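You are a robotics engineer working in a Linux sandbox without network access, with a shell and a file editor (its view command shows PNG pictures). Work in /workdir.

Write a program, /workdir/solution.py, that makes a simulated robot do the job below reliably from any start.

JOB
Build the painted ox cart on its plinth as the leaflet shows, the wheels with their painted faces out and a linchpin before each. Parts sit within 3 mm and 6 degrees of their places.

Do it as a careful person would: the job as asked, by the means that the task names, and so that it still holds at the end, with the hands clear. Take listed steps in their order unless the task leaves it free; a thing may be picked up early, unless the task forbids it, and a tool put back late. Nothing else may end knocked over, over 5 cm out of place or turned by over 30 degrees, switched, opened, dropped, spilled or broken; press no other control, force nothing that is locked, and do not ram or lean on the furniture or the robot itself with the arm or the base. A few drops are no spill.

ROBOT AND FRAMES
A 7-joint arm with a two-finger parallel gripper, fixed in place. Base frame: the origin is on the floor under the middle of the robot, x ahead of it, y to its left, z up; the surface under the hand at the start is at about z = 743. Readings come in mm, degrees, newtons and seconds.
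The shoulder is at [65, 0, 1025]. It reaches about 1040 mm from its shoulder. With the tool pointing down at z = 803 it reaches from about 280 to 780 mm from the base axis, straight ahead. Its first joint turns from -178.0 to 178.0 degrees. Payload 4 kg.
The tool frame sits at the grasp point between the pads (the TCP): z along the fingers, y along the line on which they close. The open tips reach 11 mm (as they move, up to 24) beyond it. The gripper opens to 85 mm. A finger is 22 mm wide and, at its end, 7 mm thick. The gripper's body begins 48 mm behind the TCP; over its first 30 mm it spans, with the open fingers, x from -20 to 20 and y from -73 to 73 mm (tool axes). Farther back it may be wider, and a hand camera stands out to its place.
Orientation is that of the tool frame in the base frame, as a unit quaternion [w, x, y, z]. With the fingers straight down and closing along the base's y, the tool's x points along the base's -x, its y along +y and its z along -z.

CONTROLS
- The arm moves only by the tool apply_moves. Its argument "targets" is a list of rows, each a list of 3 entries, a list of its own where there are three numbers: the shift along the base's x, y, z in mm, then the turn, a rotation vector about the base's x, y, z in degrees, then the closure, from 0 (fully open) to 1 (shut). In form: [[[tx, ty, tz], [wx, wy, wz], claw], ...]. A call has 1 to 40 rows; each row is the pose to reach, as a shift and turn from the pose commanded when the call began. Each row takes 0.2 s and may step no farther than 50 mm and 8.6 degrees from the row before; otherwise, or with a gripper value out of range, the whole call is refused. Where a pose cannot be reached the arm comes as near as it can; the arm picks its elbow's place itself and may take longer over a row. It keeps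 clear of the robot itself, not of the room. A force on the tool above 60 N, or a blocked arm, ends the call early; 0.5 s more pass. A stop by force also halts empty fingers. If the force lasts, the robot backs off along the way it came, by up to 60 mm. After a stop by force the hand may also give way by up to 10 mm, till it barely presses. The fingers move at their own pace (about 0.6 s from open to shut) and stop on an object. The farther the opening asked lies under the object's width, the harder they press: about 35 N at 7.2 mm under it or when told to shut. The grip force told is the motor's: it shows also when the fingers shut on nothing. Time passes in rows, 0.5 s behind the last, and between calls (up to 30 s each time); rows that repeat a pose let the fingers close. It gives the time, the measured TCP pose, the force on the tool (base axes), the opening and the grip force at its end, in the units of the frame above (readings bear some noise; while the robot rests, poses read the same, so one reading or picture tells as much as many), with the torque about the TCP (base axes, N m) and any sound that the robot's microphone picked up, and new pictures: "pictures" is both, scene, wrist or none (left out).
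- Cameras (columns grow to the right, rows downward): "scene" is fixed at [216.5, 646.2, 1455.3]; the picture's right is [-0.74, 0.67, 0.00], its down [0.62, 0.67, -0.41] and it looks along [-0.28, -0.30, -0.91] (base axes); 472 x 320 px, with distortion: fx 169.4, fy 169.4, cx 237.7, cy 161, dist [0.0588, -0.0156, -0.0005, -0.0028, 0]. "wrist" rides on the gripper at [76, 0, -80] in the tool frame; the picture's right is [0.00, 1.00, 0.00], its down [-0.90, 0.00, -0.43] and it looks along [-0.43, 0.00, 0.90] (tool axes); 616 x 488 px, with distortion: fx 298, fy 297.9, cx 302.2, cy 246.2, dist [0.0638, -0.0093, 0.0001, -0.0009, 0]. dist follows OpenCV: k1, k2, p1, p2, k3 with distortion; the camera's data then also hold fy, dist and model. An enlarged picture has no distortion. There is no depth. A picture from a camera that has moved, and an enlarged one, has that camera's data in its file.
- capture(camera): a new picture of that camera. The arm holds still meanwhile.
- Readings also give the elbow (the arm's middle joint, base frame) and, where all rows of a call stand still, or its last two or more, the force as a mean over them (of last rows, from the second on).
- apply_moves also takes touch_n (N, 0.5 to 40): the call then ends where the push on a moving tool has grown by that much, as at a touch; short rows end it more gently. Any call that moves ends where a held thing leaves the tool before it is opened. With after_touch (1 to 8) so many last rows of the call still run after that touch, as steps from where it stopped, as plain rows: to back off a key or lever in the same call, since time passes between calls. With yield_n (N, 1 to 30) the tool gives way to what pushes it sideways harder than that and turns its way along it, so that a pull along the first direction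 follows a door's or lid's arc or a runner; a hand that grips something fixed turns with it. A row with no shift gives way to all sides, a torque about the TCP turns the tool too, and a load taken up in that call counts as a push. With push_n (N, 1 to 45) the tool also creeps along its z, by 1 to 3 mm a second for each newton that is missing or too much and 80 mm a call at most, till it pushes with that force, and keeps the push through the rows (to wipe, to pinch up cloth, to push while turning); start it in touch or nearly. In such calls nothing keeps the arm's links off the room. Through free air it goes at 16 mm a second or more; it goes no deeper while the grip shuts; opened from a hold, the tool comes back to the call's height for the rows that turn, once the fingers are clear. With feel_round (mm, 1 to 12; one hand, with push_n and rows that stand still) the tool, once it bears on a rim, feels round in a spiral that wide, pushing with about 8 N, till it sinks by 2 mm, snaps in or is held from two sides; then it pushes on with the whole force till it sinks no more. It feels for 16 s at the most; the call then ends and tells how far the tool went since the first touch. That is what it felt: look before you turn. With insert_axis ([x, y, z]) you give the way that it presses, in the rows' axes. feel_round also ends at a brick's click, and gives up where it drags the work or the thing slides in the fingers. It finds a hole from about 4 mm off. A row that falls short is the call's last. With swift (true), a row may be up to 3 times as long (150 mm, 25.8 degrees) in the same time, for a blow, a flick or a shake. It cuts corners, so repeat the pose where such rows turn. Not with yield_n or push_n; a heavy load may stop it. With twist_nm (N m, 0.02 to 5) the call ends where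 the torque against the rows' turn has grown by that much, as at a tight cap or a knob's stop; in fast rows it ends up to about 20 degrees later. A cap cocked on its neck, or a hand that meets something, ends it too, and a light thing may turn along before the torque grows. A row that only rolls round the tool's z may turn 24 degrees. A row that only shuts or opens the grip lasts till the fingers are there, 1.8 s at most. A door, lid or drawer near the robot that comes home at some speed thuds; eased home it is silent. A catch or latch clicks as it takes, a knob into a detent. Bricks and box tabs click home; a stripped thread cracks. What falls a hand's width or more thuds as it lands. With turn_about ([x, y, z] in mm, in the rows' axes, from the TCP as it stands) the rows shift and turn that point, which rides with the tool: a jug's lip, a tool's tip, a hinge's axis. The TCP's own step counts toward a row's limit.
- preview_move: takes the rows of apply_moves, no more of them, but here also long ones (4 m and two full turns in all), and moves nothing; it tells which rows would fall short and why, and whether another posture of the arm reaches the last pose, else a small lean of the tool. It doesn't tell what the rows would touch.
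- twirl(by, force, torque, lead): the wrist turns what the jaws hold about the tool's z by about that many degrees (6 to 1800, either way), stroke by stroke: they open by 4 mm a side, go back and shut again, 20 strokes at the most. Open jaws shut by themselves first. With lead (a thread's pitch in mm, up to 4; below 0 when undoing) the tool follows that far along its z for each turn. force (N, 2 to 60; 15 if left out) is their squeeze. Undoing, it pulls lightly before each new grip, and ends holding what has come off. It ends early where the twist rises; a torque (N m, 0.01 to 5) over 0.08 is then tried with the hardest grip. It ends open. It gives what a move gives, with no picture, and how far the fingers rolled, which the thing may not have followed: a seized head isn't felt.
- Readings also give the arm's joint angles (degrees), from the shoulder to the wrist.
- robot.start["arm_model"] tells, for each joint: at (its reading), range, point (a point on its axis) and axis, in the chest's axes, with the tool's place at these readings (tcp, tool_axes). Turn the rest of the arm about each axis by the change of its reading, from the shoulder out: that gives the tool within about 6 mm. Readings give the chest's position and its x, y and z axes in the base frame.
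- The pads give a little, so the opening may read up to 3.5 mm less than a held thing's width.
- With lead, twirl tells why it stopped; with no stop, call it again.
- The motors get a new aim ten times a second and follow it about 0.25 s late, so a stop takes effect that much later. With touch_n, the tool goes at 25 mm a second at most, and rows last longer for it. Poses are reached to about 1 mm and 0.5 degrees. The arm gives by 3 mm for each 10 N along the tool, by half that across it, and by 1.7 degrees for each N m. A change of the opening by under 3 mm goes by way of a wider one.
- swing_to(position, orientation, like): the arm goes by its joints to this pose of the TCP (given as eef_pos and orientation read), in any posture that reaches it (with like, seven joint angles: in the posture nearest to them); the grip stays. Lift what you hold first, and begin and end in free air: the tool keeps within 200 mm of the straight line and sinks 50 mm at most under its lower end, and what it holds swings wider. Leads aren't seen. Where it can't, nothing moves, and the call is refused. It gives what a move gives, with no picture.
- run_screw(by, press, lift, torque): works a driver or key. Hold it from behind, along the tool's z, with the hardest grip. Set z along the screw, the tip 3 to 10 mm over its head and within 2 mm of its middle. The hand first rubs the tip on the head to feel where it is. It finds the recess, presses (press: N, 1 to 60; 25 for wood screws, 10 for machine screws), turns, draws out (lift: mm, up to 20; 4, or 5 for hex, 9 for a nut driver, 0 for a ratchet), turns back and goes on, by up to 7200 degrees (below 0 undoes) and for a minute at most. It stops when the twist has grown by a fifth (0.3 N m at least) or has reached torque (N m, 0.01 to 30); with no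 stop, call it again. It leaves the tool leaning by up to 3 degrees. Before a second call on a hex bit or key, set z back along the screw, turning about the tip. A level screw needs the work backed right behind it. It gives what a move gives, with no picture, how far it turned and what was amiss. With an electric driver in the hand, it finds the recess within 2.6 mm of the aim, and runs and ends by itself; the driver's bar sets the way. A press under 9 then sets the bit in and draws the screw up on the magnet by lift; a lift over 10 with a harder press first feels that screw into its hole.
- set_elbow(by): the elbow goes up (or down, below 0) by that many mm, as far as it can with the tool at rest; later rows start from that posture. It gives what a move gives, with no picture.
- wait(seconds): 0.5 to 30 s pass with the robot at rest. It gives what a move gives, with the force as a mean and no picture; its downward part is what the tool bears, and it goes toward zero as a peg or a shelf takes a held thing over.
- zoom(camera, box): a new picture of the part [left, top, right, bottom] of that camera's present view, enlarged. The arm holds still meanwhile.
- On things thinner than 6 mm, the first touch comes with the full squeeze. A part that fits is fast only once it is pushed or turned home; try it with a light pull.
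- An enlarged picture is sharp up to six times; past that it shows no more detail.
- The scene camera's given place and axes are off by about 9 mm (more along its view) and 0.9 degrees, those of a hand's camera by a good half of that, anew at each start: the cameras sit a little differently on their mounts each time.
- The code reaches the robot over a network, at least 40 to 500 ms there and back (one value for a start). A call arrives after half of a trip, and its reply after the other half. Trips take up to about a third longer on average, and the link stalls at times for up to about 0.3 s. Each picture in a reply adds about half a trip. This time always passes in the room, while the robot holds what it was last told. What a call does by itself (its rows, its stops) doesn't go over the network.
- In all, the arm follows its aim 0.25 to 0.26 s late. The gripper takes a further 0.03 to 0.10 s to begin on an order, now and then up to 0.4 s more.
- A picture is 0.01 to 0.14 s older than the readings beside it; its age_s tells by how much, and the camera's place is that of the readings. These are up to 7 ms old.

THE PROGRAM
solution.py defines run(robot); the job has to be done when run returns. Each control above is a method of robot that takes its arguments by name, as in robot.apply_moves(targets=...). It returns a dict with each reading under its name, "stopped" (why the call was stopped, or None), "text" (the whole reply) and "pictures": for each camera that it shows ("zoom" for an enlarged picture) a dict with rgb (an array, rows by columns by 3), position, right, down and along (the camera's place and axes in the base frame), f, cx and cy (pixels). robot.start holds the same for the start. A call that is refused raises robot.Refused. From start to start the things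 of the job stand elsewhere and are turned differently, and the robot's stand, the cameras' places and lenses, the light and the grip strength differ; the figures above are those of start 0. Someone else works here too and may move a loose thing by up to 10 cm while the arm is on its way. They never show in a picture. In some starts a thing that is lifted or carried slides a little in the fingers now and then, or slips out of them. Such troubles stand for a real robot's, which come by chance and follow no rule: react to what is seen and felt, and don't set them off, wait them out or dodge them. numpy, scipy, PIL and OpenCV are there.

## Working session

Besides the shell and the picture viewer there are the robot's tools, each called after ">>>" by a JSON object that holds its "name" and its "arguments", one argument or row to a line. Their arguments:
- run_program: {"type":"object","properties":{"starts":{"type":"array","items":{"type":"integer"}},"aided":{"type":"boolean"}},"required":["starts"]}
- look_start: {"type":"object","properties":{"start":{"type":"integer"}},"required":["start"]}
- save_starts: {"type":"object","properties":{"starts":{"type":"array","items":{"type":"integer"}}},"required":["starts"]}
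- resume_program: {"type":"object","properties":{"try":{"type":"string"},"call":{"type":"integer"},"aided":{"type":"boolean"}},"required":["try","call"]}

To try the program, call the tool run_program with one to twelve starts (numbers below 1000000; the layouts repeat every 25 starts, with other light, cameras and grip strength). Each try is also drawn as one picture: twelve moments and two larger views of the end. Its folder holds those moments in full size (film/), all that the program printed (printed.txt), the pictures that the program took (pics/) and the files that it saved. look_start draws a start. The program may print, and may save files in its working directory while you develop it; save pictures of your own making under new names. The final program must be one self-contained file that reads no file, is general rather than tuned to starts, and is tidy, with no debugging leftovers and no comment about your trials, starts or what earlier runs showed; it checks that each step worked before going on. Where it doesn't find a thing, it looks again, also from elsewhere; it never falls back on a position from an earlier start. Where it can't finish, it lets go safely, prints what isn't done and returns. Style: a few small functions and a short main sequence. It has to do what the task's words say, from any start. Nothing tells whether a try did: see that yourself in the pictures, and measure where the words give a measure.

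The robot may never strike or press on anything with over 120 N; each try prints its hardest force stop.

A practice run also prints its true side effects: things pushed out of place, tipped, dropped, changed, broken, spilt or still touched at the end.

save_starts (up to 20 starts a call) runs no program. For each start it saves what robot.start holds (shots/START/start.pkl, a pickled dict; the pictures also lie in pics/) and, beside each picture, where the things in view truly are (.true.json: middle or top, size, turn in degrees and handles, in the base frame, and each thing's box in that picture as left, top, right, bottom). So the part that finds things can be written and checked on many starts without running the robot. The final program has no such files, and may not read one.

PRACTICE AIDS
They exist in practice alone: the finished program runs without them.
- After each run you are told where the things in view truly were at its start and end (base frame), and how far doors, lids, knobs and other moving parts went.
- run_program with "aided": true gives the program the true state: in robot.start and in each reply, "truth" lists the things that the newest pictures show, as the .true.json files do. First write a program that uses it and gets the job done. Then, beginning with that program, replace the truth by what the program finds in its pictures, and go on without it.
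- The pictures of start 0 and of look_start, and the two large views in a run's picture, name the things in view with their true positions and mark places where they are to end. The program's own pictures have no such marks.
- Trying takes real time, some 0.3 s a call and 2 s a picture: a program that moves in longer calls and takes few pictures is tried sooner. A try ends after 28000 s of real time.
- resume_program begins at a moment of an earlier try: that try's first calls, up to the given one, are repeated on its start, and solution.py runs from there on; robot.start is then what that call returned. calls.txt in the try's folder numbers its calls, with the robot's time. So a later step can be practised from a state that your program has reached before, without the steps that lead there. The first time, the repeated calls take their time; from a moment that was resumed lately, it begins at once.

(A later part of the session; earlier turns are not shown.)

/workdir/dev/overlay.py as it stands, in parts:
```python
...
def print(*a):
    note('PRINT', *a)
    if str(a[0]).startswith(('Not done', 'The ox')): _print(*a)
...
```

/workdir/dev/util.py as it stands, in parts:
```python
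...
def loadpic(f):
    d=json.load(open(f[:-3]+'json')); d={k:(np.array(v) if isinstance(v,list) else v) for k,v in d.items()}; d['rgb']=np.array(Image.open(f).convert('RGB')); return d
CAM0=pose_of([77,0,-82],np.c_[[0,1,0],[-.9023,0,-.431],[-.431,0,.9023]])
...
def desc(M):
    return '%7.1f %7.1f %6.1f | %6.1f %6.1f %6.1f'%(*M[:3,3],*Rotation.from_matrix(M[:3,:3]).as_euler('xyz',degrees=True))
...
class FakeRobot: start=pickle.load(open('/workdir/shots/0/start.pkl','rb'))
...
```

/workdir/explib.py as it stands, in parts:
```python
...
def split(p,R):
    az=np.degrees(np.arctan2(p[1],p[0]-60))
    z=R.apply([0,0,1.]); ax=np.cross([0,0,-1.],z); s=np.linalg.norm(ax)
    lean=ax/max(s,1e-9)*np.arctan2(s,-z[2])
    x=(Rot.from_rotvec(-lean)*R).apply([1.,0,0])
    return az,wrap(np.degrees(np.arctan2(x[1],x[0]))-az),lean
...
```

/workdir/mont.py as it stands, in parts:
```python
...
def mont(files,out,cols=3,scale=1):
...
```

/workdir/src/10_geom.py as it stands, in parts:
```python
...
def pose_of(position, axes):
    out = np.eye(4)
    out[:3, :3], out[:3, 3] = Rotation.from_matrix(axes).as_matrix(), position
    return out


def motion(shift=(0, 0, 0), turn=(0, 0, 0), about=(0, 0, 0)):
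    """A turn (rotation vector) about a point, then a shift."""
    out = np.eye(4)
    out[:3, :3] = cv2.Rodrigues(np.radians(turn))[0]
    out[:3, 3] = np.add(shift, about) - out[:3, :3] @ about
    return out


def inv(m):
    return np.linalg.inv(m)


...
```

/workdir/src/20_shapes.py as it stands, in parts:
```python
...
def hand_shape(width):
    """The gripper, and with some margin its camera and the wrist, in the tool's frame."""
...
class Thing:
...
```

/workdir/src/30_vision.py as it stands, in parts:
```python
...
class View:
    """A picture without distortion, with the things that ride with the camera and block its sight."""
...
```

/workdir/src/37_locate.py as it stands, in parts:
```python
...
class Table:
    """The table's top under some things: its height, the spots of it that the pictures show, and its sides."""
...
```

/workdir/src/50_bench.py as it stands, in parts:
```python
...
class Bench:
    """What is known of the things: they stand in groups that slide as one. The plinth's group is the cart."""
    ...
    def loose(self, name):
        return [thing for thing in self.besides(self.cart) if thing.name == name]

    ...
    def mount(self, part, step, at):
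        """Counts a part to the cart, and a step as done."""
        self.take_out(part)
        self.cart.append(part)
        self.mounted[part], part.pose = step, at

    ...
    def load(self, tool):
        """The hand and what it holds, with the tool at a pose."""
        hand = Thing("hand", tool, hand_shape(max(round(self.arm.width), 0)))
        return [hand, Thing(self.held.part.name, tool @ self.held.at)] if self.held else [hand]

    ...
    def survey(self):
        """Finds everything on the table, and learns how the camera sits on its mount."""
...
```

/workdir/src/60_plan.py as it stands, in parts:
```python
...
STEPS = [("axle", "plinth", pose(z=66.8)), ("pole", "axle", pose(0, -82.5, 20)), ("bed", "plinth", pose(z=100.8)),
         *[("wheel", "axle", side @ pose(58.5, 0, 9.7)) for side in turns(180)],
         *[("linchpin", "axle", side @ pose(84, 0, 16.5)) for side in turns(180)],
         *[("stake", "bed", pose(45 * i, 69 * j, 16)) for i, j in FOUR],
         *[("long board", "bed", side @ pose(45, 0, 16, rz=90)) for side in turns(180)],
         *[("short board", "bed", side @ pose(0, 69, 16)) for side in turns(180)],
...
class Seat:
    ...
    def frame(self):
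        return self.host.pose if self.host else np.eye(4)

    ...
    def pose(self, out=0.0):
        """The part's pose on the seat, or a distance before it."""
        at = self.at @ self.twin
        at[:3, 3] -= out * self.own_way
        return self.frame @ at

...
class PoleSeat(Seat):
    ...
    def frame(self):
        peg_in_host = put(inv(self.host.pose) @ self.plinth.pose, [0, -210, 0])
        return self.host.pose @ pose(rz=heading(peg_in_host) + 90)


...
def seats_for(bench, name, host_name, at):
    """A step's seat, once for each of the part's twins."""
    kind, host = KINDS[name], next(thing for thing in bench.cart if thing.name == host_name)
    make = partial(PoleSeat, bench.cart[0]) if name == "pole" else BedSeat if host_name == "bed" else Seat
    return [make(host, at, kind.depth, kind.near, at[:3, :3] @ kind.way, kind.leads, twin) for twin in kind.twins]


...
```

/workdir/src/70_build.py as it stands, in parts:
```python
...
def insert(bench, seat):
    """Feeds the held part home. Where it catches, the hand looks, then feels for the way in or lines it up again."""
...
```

```bash
cd /workdir/runs/030_start223; cat pics/004_wrist.json; ls pics | grep png | tr '\n' ' ' | cut -c1-3000; cat /workdir/mont.py; awk '$2>1150 && $2<1700' calls.txt | awk '{printf "%s:%s:%s ", $1,$2,substr($4,1,1)}'
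```

```text
{"position": [176.9, 548.9, 1233.4], "right": [0.9783, -0.2072, -0.0009], "down": [-0.2072, -0.9783, 0.0027], "along": [-0.0014, -0.0025, -1.0], "f": 298.0, "cx": 302.2, "cy": 246.2, "fy": 297.9, "dist": [0.0638, -0.0093, 0.0001, -0.0009, 0], "model": "radial", "age_s": 0.092}000_scene.png 000_wrist.png 004_wrist.png 006_wrist.png 008_wrist.png 011_wrist.png 013_wrist.png 016_wrist.png 019_wrist.png 022_wrist.png 024_wrist.png 028_wrist.png 031_wrist.png 034_wrist.png 036_wrist.png 040_wrist.png 043_wrist.png 052_wrist.png 056_wrist.png 058_wrist.png 065_wrist.png 070_wrist.png 072_wrist.png 076_wrist.png 078_wrist.png 086_wrist.png 089_wrist.png 091_wrist.png 098_wrist.png 1004_wrist.png 1007_wrist.png 1009_wrist.png 1015_wrist.png 1024_wrist.png 102_wrist.png 1030_wrist.png 1036_wrist.png 1038_wrist.png 1051_wrist.png 1056_wrist.png 105_wrist.png 1060_wrist.png 1064_wrist.png 1066_wrist.png 1068_wrist.png 1070_wrist.png 1072_wrist.png 1077_wrist.png 1080_wrist.png 1082_wrist.png 1085_wrist.png 1087_wrist.png 1091_wrist.png 1098_wrist.png 109_wrist.png 1102_wrist.png 1108_wrist.png 1110_wrist.png 1119_wrist.png 111_wrist.png 1122_wrist.png 1126_wrist.png 1130_wrist.png 1135_wrist.png 1137_wrist.png 1139_wrist.png 1141_wrist.png 1143_wrist.png 1145_wrist.png 1148_wrist.png 1152_wrist.png 1156_wrist.png 1161_wrist.png 1164_wrist.png 1166_wrist.png 1170_wrist.png 1174_wrist.png 1179_wrist.png 1182_wrist.png 1184_wrist.png 1187_wrist.png 1191_wrist.png 1195_wrist.png 125_wrist.png 127_wrist.png 130_wrist.png 132_wrist.png 136_wrist.png 140_wrist.png 145_wrist.png 149_wrist.png 156_wrist.png 158_wrist.png 169_wrist.png 172_wrist.png 174_wrist.png 176_wrist.png 180_wrist.png 184_wrist.png 188_wrist.png 194_wrist.png 202_wrist.png 204_wrist.png 215_wrist.png 217_wrist.png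 219_wrist.png 221_wrist.png 225_wrist.png 229_wrist.png 233_wrist.png 238_wrist.png 245_wrist.png 247_wrist.png 255_wrist.png 259_wrist.png 261_wrist.png 267_wrist.png 271_wrist.png 273_wrist.png 277_wrist.png 279_wrist.png 287_wrist.png 291_wrist.png 293_wrist.png 299_wrist.png 305_wrist.png 310_wrist.png 313_wrist.png 315_wrist.png 323_wrist.png 327_wrist.png 329_wrist.png 332_wrist.png 334_wrist.png 338_wrist.png 343_wrist.png 347_wrist.png 354_wrist.png 356_wrist.png 367_wrist.png 371_wrist.png 374_wrist.png 380_wrist.png 388_wrist.png 392_wrist.png 397_wrist.png 399_wrist.png 411_wrist.png 414_wrist.png 416_wrist.png 423_wrist.png 430_wrist.png 434_wrist.png 437_wrist.png 439_wrist.png 448_wrist.png 451_wrist.png 453_wrist.png 459_wrist.png 463_wrist.png 465_wrist.png 470_wrist.png 472_wrist.png 480_wrist.png 483_wrist.png 485_wrist.png 491_wrist.png 496_wrist.png 498_wrist.png 501_wrist.png 503_wrist.png 512_wrist.png 515_wrist.png 517_wrist.png 524_wrist.png 528_wrist.png 530_wrist.png 534_wrist.png 536_wrist.png 544_wrist.png 547_wrist.png 549_wrist.png 556_wrist.png 560_wrist.png 562_wrist.png 565_wrist.png 567_wrist.png 580_wrist.png 585_wrist.png 589_wrist.png 593_wrist.png 597_wrist.png 601_wrist.png 605_wrist.png 609_wrist.png 615_wrist.png 617_wrist.png 628_wrist.png 631_wrist.png 633_wrist.png 639_wrist.png 648_wrist.png 654_wrist.png 661_wrist.png 663_wrist.png 674_wrist.png 677_wrist.png 679_wrist.png 682_wrist.png 685_wrist.png 689_wrist.
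import sys,numpy as np
from PIL import Image, ImageDraw
def mont(files,out,cols=3,scale=1):
    ims=[]
    for f in files:
        im=Image.open(f).convert('RGB') if isinstance(f,str) else Image.fromarray(f)
        if scale!=1: im=im.resize((int(im.width*scale),int(im.height*scale)),Image.LANCZOS)
        if isinstance(f,str): ImageDraw.Draw(im).text((2,2),f.split('/')[-1],fill=(255,255,0))
        ims.append(np.array(im))
    H=max(i.shape[0] for i in ims);W=max(i.shape[1] for i in ims)
    ims=[np.pad(i,((0,H-i.shape[0]),(0,W-i.shape[1]),(0,0))) for i in ims]
    while len(ims)%cols: ims.append(np.zeros_like(ims[0]))
    Image.fromarray(np.vstack([np.hstack(ims[i:i+cols]) for i in range(0,len(ims),cols)])).save(out)
if __name__=='__main__':
    mont(sys.argv[4:],sys.argv[1],int(sys.argv[2]),float(sys.argv[3]))
531:1150.5:s 532:1155.6:s 533:1156.6:a 534:1156.7:c 535:1157.8:a 536:1161.4:s 537:1162.4:a 538:1162.5:c 539:1163.5:a 540:1167.2:s 541:1168.2:a 542:1168.2:c 543:1169.3:a 544:1172.9:s 545:1173.9:a 546:1174.0:c 547:1183.2:a 548:1186.5:s 549:1188.5:a 550:1188.6:c 551:1190.6:a 552:1195.5:s 553:1197.7:a 554:1197.8:c 555:1199.8:a 556:1202.3:s 557:1204.3:a 558:1204.4:c 559:1206.5:a 560:1211.3:s 561:1213.3:a 562:1213.4:c 563:1222.7:a 564:1224.3:a 565:1226.3:s 566:1227.2:a 567:1227.3:c 568:1230.3:a 569:1230.4:c 570:1231.3:a 571:1233.7:a 572:1235.9:a 573:1236.7:a 574:1238.1:a 575:1240.3:a 576:1242.8:a 577:1249.3:s 578:1255.9:s 579:1258.1:a 580:1258.1:c 581:1260.1:a 582:1263.3:a 583:1263.4:c 584:1264.9:a 585:1265.0:c 586:1266.1:a 587:1268.0:a 588:1269.2:a 589:1271.2:a 590:1272.0:a 591:1272.1:c 592:1274.7:a 593:1275.7:a 594:1276.9:a 595:1282.4:s 596:1287.9:s 597:1289.3:a 598:1290.7:a 599:1290.8:c 600:1292.2:a 601:1293.6:a 602:1299.3:s 603:1300.7:a 604:1302.0:a 605:1302.1:c 606:1307.2:a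 607:1308.6:a 608:1310.2:a 609:1312.5:s 610:1314.8:s 611:1316.0:a 612:1316.0:c 613:1318.5:a 614:1318.6:c 615:1319.5:a 616:1321.9:a 617:1324.2:a 618:1325.0:a 619:1326.3:a 620:1328.3:a 621:1331.5:a 622:1335.0:s 623:1338.3:s 624:1340.5:a 625:1340.6:c 626:1342.6:a 627:1346.9:a 628:1347.0:c 629:1349.1:a 630:1349.2:c 631:1351.1:a 632:1353.4:a 633:1353.5:c 634:1358.4:a 635:1358.5:c 636:1360.5:a 637:1362.5:a 638:1364.1:a 639:1364.1:c 640:1365.8:a 641:1367.0:a 642:1367.8:a 643:1370.3:s 644:1372.8:s 645:1374.4:a 646:1374.4:c 647:1375.9:a 648:1381.5:s 649:1382.8:a 650:1382.9:c 651:1385.5:a 652:1386.9:a 653:1392.8:s 654:1394.0:a 655:1394.1:c 656:1396.0:a 657:1396.0:c 658:1397.1:a 659:1401.7:a 660:1404.1:a 661:1405.3:a 662:1407.3:a 663:1410.1:a 664:1412.7:a 665:1416.0:s 666:1418.8:s 667:1420.8:a 668:1420.8:c 669:1423.0:a 670:1424.8:a 671:1424.9:c 672:1427.4:a 673:1427.4:c 674:1430.0:a 675:1434.4:a 676:1434.5:c 677:1443.2:a 678:1443.3:c 679:1449.0:a 680:1450.2:a 681:1452.0:a 682:1452.1:c 683:1466.2:a 684:1466.3:c 685:1471.4:a 686:1472.4:a 687:1474.7:a 688:1474.8:c 689:1494.5:a 690:1494.6:c 691:1497.3:a 692:1498.6:a 693:1498.7:c 694:1517.7:a 695:1517.8:c 696:1521.2:a 697:1522.8:a 698:1522.8:c 699:1542.0:a 700:1542.0:c 701:1544.8:a 702:1548.0:a 703:1548.1:c 704:1551.3:a 705:1552.7:a 706:1552.8:c 707:1571.7:a 708:1571.7:c 709:1576.2:a 710:1577.8:a 711:1579.4:a 712:1583.6:s 713:1584.8:a 714:1584.8:c 715:1586.1:a 716:1590.5:s 717:1591.7:a 718:1591.8:c 719:1600.0:a 720:1603.2:s 721:1606.5:s 722:1606.6:c 723:1608.6:s 724:1608.7:c 725:1611.0:s 726:1611.1:c 727:1613.1:s 728:1613.2:c 729:1615.3:s 730:1615.3:c 731:1636.7:s 732:1636.8:c 733:1640.4:a 734:1642.2:a 735:1642.2:c 736:1645.0:a 737:1645.1:c 738:1648.7:a 739:1652.0:a 740:1652.0:c 741:1671.4:a 742:1671.5:c 743:1674.5:a 744:1675.9:a 745:1675.9:c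 746:1695.1:a 747:1695.2:c 748:1697.8:a 749:1699.2:a 750:1699.2:c 
```

```bash
cd /workdir; cat > dev/caps.py <<'E'
import sys,glob,os
sys.path.insert(0,'/workdir')
def caps(run):
    d=f'/workdir/runs/{run}'
    calls=[l.split() for l in open(d+'/calls.txt')]; cs=[(int(c[0]),float(c[1])) for c in calls if c[3]=='capture']
    ps=sorted(glob.glob(d+'/pics/*_wrist.png'),key=lambda f:int(os.path.basename(f).split('_')[0]))[1:]
    assert len(cs)==len(ps),(len(cs),len(ps))
    return {c:p for (c,t),p in zip(cs,ps)}
if __name__=='__main__':
    from mont import mont
    import numpy as np
    from PIL import Image,ImageDraw
    C=caps(sys.argv[1]); ims=[]
    for c in sys.argv[2:]:
        im=Image.open(C[int(c)]).convert('RGB'); ImageDraw.Draw(im).text((2,2),c,fill=(255,255,0)); ims.append(np.array(im))
    mont(ims,'/workdir/tmp/a.png',3 if len(ims)>4 else 2,1)
E
python dev/caps.py 030_start223 580 585 591 630 635 639 673 676 682
```

```text
(no output)
```

View /workdir/tmp/a.png

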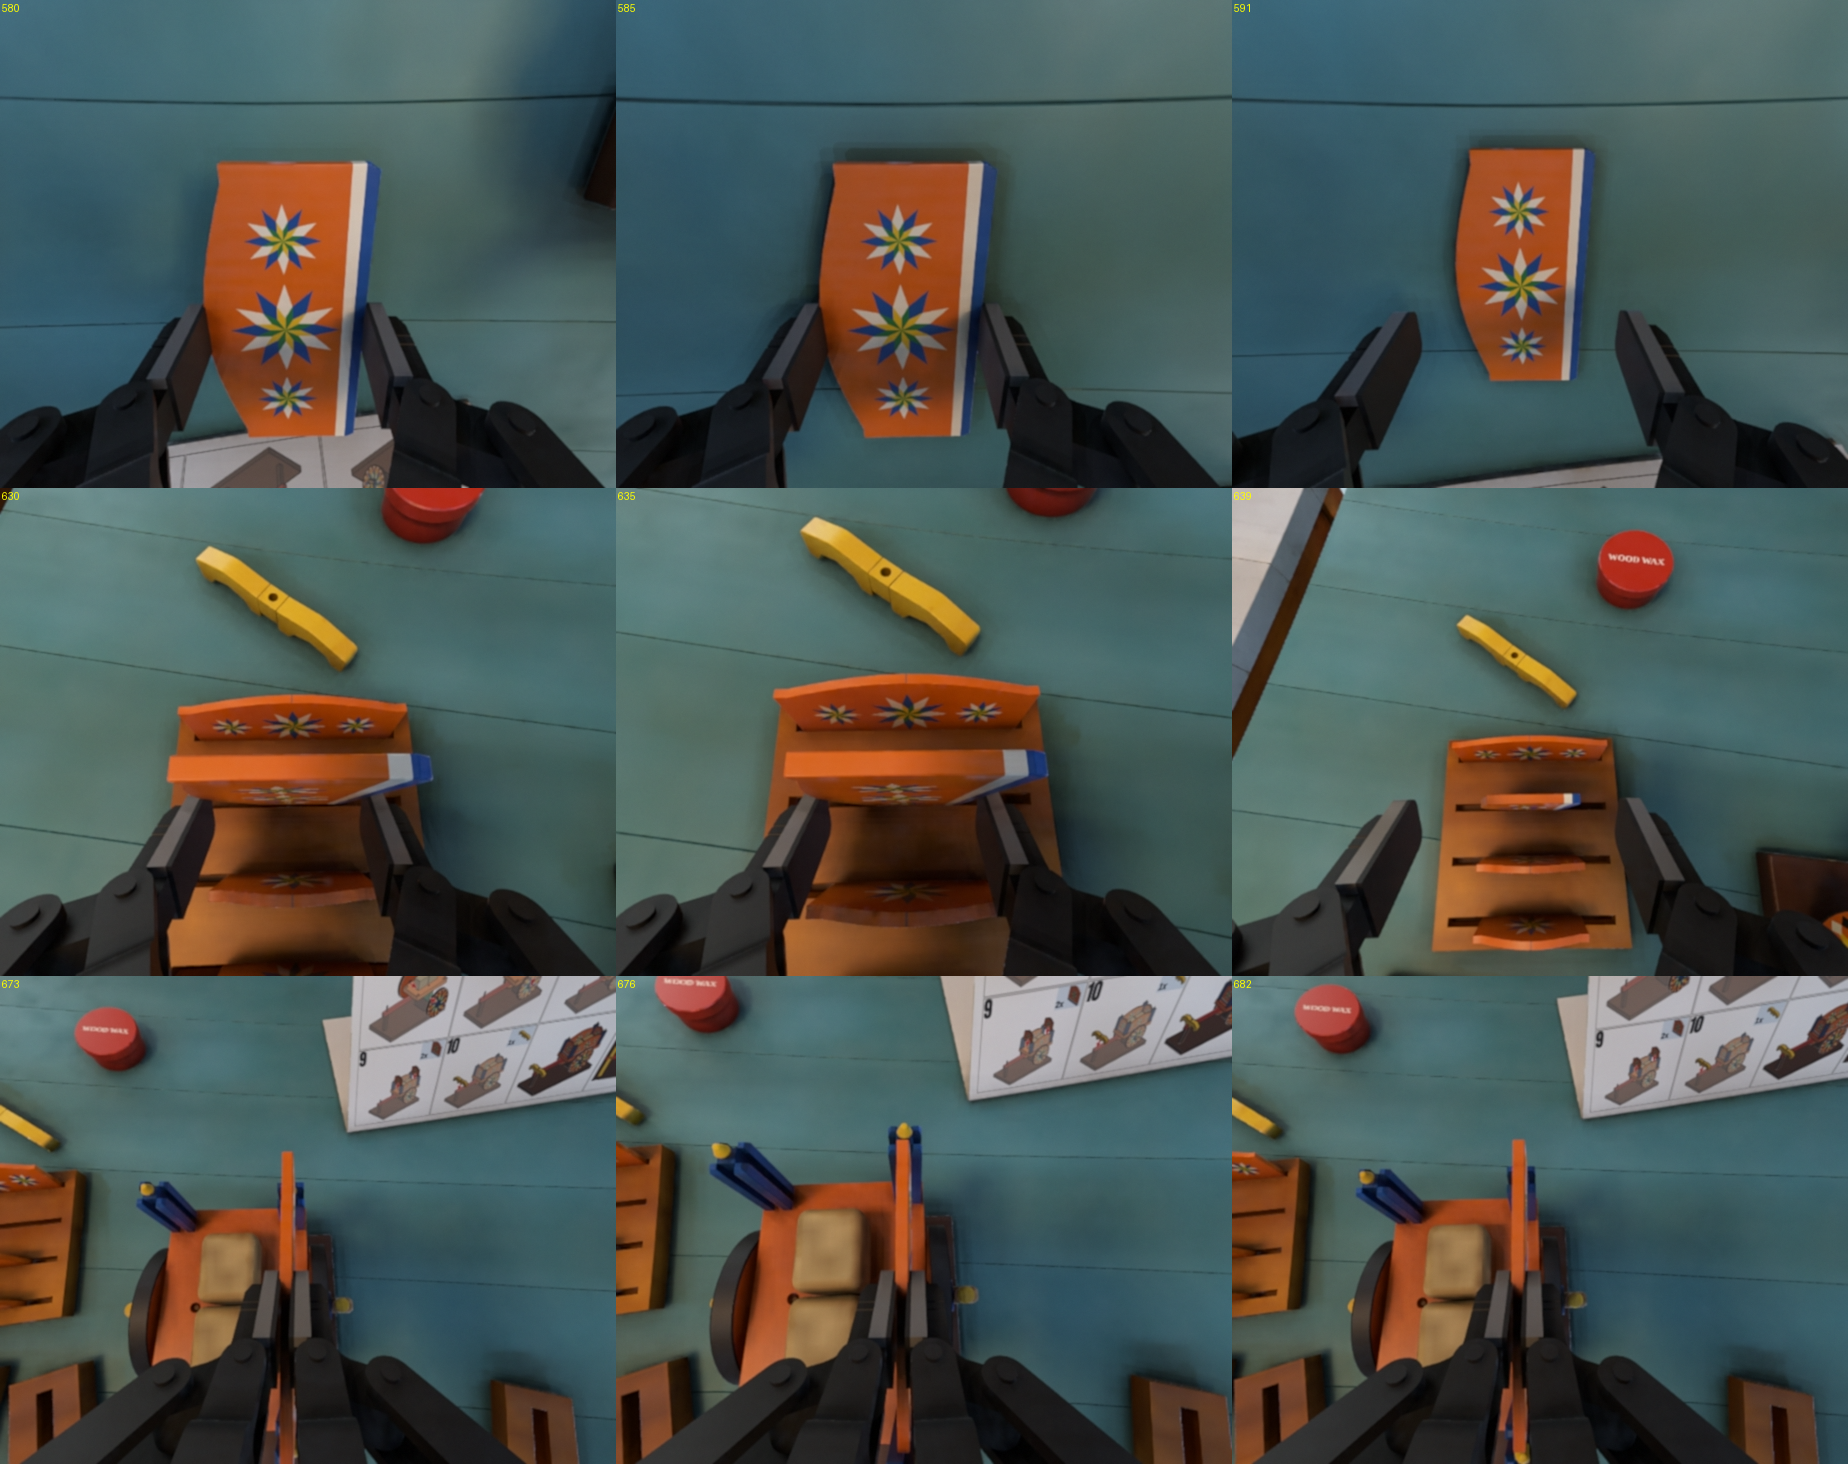

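```bash
cd /workdir; python dev/caps.py 030_start223 678 684 688 690 693 695 700 708 714; cd dev; export OMP_NUM_THREADS=1; cat > r223.py <<'E'
from util import *
from caps import caps
C=caps('030_start223')
def tool(c):
    p=loadpic(C[c]); return pose_of(p['position'],np.c_[p['right'],p['down'],p['along']])@inv(pose_of([76,0,-80],CAM0[:3,:3]))
PL=pose(463,-133,743.3,rz=-86.5)
if __name__=='__main__':
  for c in C:
    if 650<c<900: print(c,desc(inv(PL)@tool(c)))
E
python r223.py
```

```text
655  -321.7    93.4  230.9 | -179.0   49.7 -172.9
657  -323.2    92.3  166.3 | -178.9   49.7 -172.9
668   -27.3   -12.6  270.5 |  179.8  -40.1   90.1
671    42.7   -12.2  249.5 |  179.8  -43.3   88.9
673    42.9   -12.2  246.7 |  179.9  -41.6   89.2
676    42.7   -13.8  207.9 | -179.7  -39.2   88.4
678    40.6   -16.8  200.4 | -179.8  -39.6   88.9
682    44.0   -10.9  234.7 | -179.7  -39.7   89.0
684    44.1   -14.2  205.2 | -179.2  -38.2   88.7
688    43.3   -10.9  231.0 | -179.7  -39.1   88.1
690    44.9   -10.9  225.6 | -179.6  -39.7   87.1
693    46.0    -9.7  226.6 | -179.8  -38.7   88.9
695    45.4    -8.6  225.1 | -179.6  -39.0   89.4
698    43.9   -11.8  223.5 |  179.9  -39.5   86.9
700    43.3   -12.6  220.8 |  179.9  -40.2   86.5
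703    44.5   -11.9  211.0 | -179.5  -38.9   88.4
706    43.7   -11.8  211.8 |  179.3  -39.6   88.7
708    43.7   -10.3  210.6 |  179.0  -39.3   87.2
714    -8.2   -80.6  297.0 |  179.9  -20.0   64.5
718    -4.2   -81.2  297.8 | -179.9  -20.2  114.2
722  -665.3  -253.1  385.5 | -179.7  -25.7  164.4
724  -539.8   -31.1  385.1 | -179.7  -25.6  136.2
726  -324.9   105.6  385.3 |  179.9  -25.5  108.7
728   -71.2   125.7  385.2 |  179.9  -25.3   80.7
730   162.2    23.6  384.8 |  179.8  -25.4   52.6
732   -26.6    -8.2  271.5 | -179.4  -38.3   87.6
735    42.8    -8.1  248.9 |  179.9  -39.2   88.9
737    43.3   -12.8  241.6 | -179.3  -39.6   87.9
740    43.7   -13.1  220.5 |  179.7  -39.9   87.6
742    44.6   -10.4  218.9 |  179.9  -39.6   87.5
745    43.0   -12.1  219.9 |  179.6  -39.7   86.7
747    45.2   -13.4  218.6 |  179.8  -39.4   86.8
750    41.3   -12.9  218.7 |  179.6  -39.5   86.4
752    38.9   -12.8  218.5 |  179.4  -39.6   87.0
756    43.0   -13.2  218.3 |  178.5  -39.9   88.1
758    42.9   -10.0  217.7 |  178.0  -40.1   87.9
762    43.6   -12.3  218.4 |  179.9  -40.2   88.4
764    41.2   -10.3  217.3 |  179.8  -39.9   87.6
768    44.1   -12.3  218.8 | -180.0  -39.8   88.2
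770    42.5   -14.8  217.3 | -179.8  -39.9   88.4
773    43.4   -12.7  217.5 | -179.9  -40.3   87.8
775    42.0   -10.8  217.1 | -179.8  -39.8   87.0
780    -7.0   -81.9  296.7 |  179.8  -20.2   64.4
784    -2.2   -81.5  297.4 | -179.9  -19.9  113.9
788  -665.7  -252.9  384.9 |  179.9  -25.7  164.4
790  -539.5   -30.9  385.7 | -179.8  -25.7  136.5
792  -325.2   105.8  384.9 |  179.9  -25.4  108.4
794   -70.7   125.8  385.3 |  179.9  -25.4   80.5
796   162.7    23.8  385.3 |  179.7  -25.4   52.8
800  -294.3    24.5  151.8 |  179.2  -39.1    5.4
804  -299.7    94.9  122.1 |  178.4  -39.7    6.3
808  -285.1    69.4  297.1 |  180.0  -19.9  105.4
812  -282.0    72.3  296.7 | -179.7  -20.0  155.2
817  -300.9    64.2  151.2 | -179.8  -39.4   -1.5
821  -298.8   134.7  123.6 |  178.5  -39.4   -0.6
826  -287.1   106.8  297.7 |  180.0  -20.1  104.1
830  -283.1   110.0  296.7 |  179.9  -20.1  154.2
834  -665.4  -253.6  385.1 | -179.7  -25.5  164.3
836  -539.8   -30.7  385.8 |  179.9  -25.6  136.4
838  -324.8   105.7  385.2 | -179.8  -25.7  108.5
840   -71.1   125.0  385.1 | -179.9  -25.7   80.4
842   162.3    24.1  385.4 |  179.7  -25.3   52.6
853   -92.9   263.9  241.4 | -180.0    5.0  177.0
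857   -17.4   284.7  256.0 | -179.9  -10.0  111.8
861    13.2   278.1  256.6 |  179.9   -9.8   42.2
865    70.5   225.7  242.2 |  180.0    4.9  -23.2
871   -68.2   274.4  148.0 |  179.7  -25.0  -10.3
876   -68.1   263.2  148.5 |  179.7  -24.9    9.6
880   -36.5   235.8  148.1 | -179.8  -24.9   89.3
885    -4.9   262.7  148.9 | -180.0  -25.1  169.5
891   -35.8   268.8  222.7 | -179.9   -0.1   77.3
897  -397.8   209.6  241.1 | -179.9    4.9 -155.7
```

View /workdir/tmp/a.png

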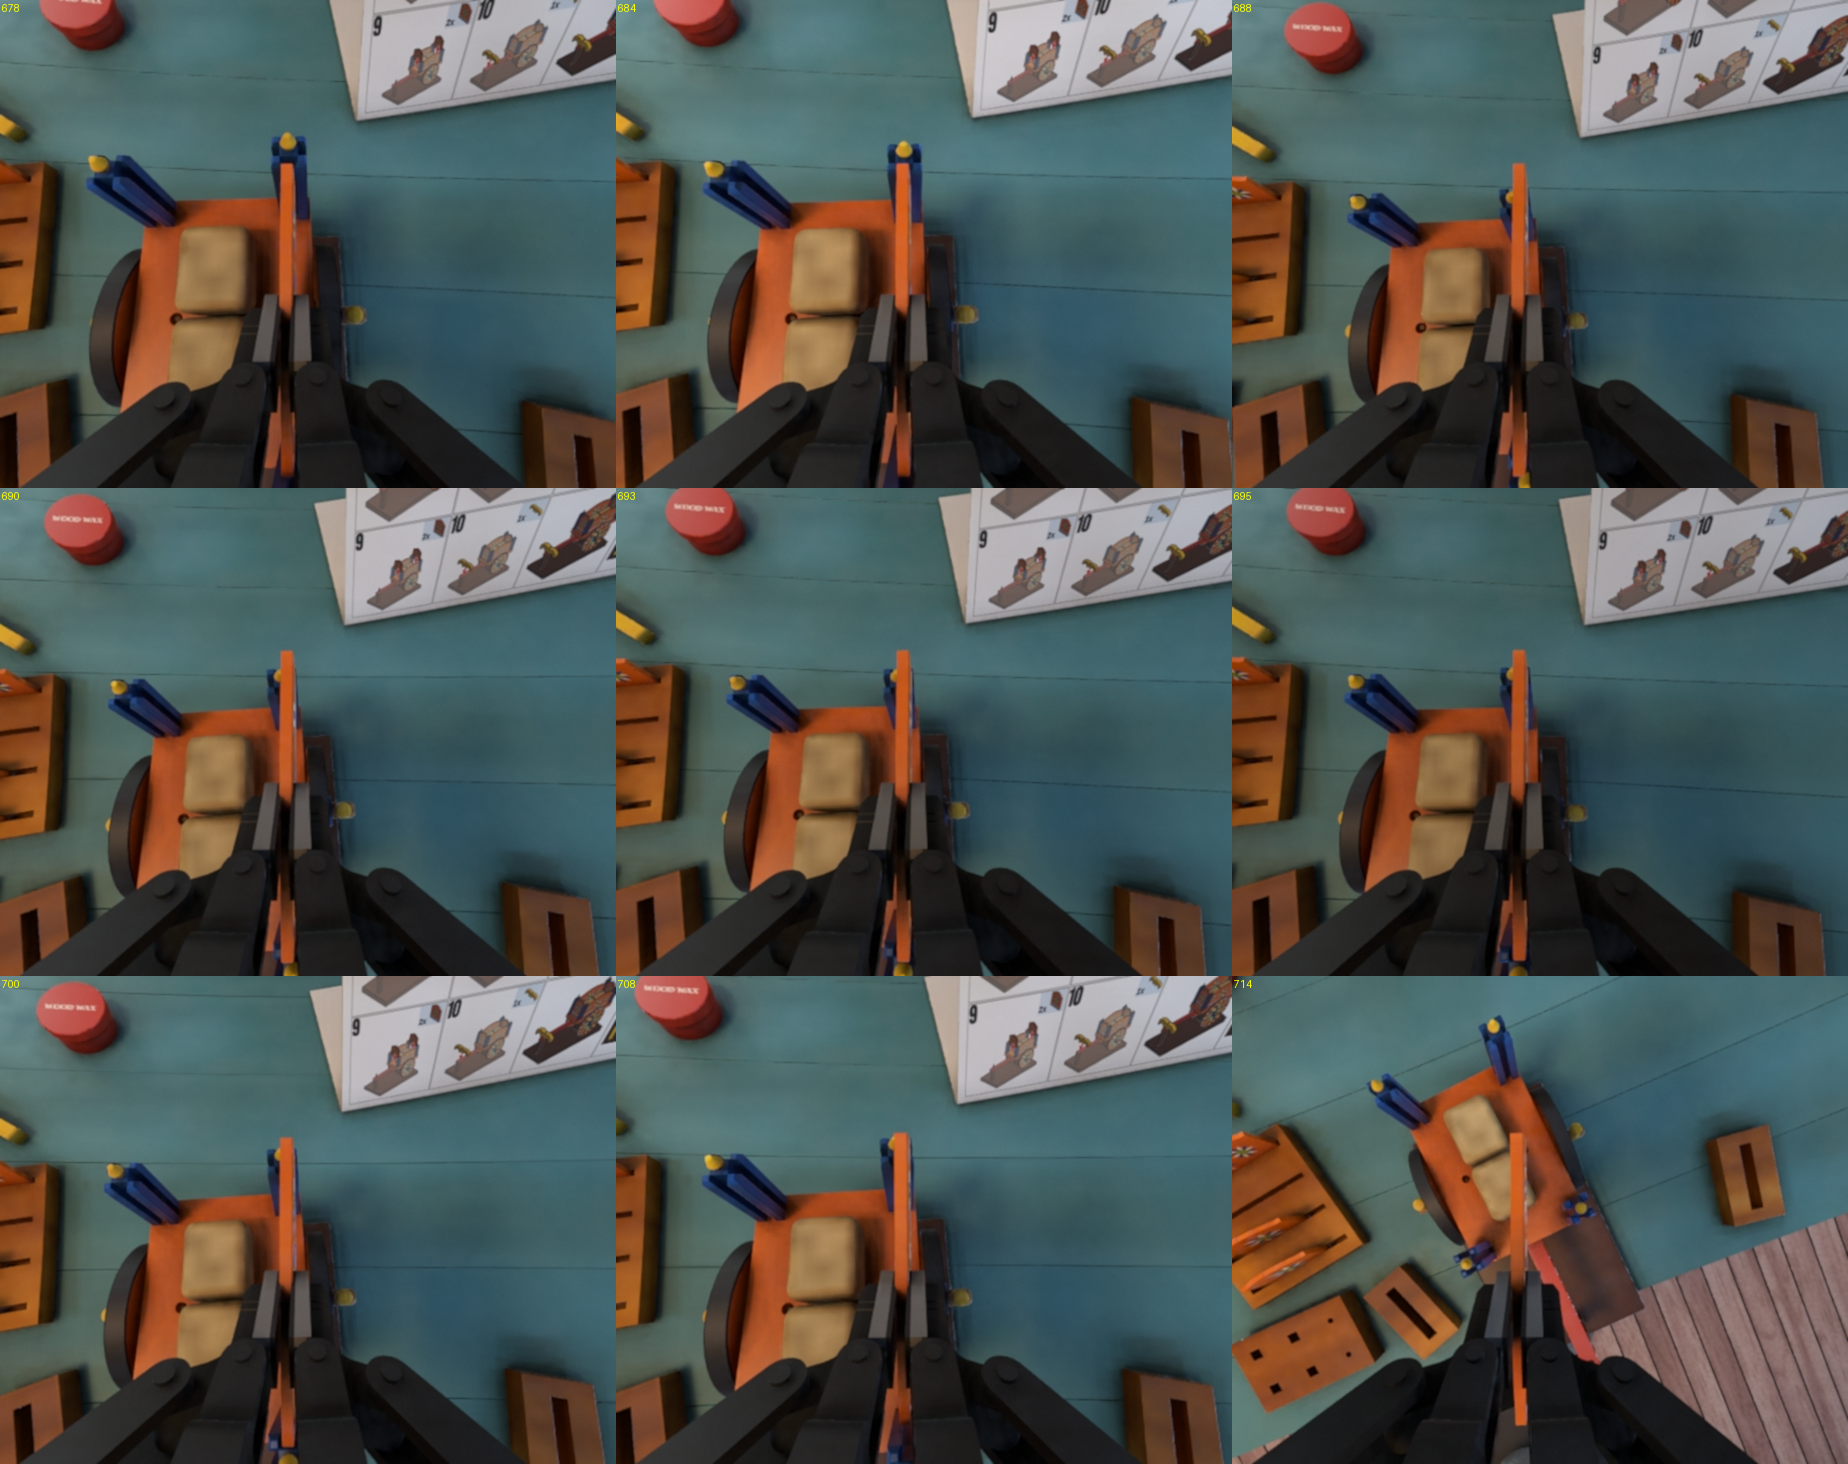

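```bash
cd /workdir/dev; export OMP_NUM_THREADS=1; cat > replay.py <<'E'
from util import *
from caps import caps
CAMR=pose_of([76,0,-80],CAM0[:3,:3])
def tool_of(p): return pose_of(p['position'],np.c_[p['right'],p['down'],p['along']])@inv(CAMR)
class Replay:
    class Refused(Exception): pass
    def __init__(s,run):
        s.C=caps(run); s.it=iter(s.C); s.start=dict(FakeRobot.start); s.r=dict(s.start)
    def setp(s,T): s.r=dict(s.r,eef_pos=T[:3,3],orientation=np.roll(Rotation.from_matrix(T[:3,:3]).as_quat(),1),stopped=None); return s.r
    def swing_to(s,position,orientation,like): s.r=dict(s.r,eef_pos=position,orientation=orientation,stopped=None); s.r['joint angles']=like; return s.r
    def apply_moves(s,targets,**k):
        T=pose_of(s.r['eef_pos'],Rotation.from_quat(np.roll(s.r['orientation'],-1)).as_matrix()); sh,tu,_=targets[-1]
        return s.setp(motion(sh,tu,T[:3,3])@T)
    def capture(s,camera): s.last=next(s.it); return dict(pictures=dict(wrist=loadpic(s.C[s.last])))
def surveyed(run):
    f=f'/workdir/tmp/{run}.pkl'; rb=Replay(run); b=Bench(rb)
    if not os.path.exists(f):
        b.survey(); pickle.dump(([[(t.name,t.pose) for t in g] for g in b.groups],b.lens.mount,b.lens.gains,b.table.__dict__),open(f,'wb'))
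    G,b.lens.mount,b.lens.gains,T=pickle.load(open(f,'rb')); b.groups=[[Thing(*t) for t in g] for g in G]; b.table=Table.__new__(Table); b.table.__dict__=T
    return b,rb.C
def view_of(b,f,w,held=None):
    p=loadpic(f); T=tool_of(p); r=[Thing('hand',T,hand_shape(w))]
    if held: r.append(Thing(held[0],T@held[1]))
    return View(p,b.lens,r)
def premount(b,n):
    for step in range(n):
        name=STEPS[step][0]; seat=seats_for(b,*STEPS[step])[0]; part=b.loose(name)[0]; b.mount(part,step,seat.frame@seat.at)
if __name__=='__main__':
    b,C=surveyed(sys.argv[1]); print(b.lens.mount,b.table.height)
    for t in b.things: print(t.name,desc(t.pose))
E
time python replay.py 030_start223; cd ..; python dev/caps.py 030_start223 657 668 775 780 800 804 817 821 826
```

```text
[[ 1.   -0.    0.    5.66]
 [ 0.    1.   -0.   -3.42]
 [-0.    0.    1.    1.82]
 [ 0.    0.    0.    1.  ]] 743.6348607009545
plinth   461.9  -131.1  743.6 |    0.0    0.0  -86.6
axle   527.2  -381.0  743.6 |    0.0    0.0  -12.1
pole   512.6  -276.3  743.7 |    0.0    0.0  -93.4
bed   541.7  -520.8  743.6 |    0.0    0.0   51.6
yoke   686.6   201.3  743.6 |    0.0    0.0   60.9
board rack   519.5   158.0  743.6 |    0.0    0.0  -80.5
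short board   454.4   147.1  748.6 |    0.0    0.0  -80.5
short board   497.8   154.4  748.6 |    0.0    0.0  -80.5
long board   541.2   161.7  748.6 |    0.0    0.0  -80.5
long board   584.6   168.9  748.6 |    0.0    0.0  -80.5
stake rack   348.3   185.0  743.6 |    0.0    0.0  -87.4
stake   372.3   186.1  768.6 |    0.0    0.0  -87.4
stake   324.3   183.9  768.6 |    0.0    0.0  -87.4
stake   370.1   234.1  768.6 |    0.0    0.0  -87.4
stake   322.2   231.9  768.6 |    0.0    0.0  -87.4
wheel rest   343.4    45.3  743.6 |    0.0    0.0  109.0
wheel   345.4    39.7  804.6 |    0.0    0.0  109.0
wheel rest   343.7  -406.0  743.6 |    0.0    0.0   82.9
wheel   344.5  -400.0  804.6 |    0.0    0.0  -97.1
tin   809.8    91.0  743.6 |    0.0    0.0  -66.4
leaflet   649.4   450.7  743.6 |    0.0    0.0   89.9
linchpin   369.5   310.4  749.5 |  -92.3   90.0    0.0
linchpin   674.6   -44.7  749.5 |  -52.2   90.0    0.0<sys>:0: UserWarning: Gimbal lock detected. Setting third angle to zero since it is not possible to uniquely determine all angles.

real	0m54.320s
user	0m53.322s
sys	0m0.994s
```

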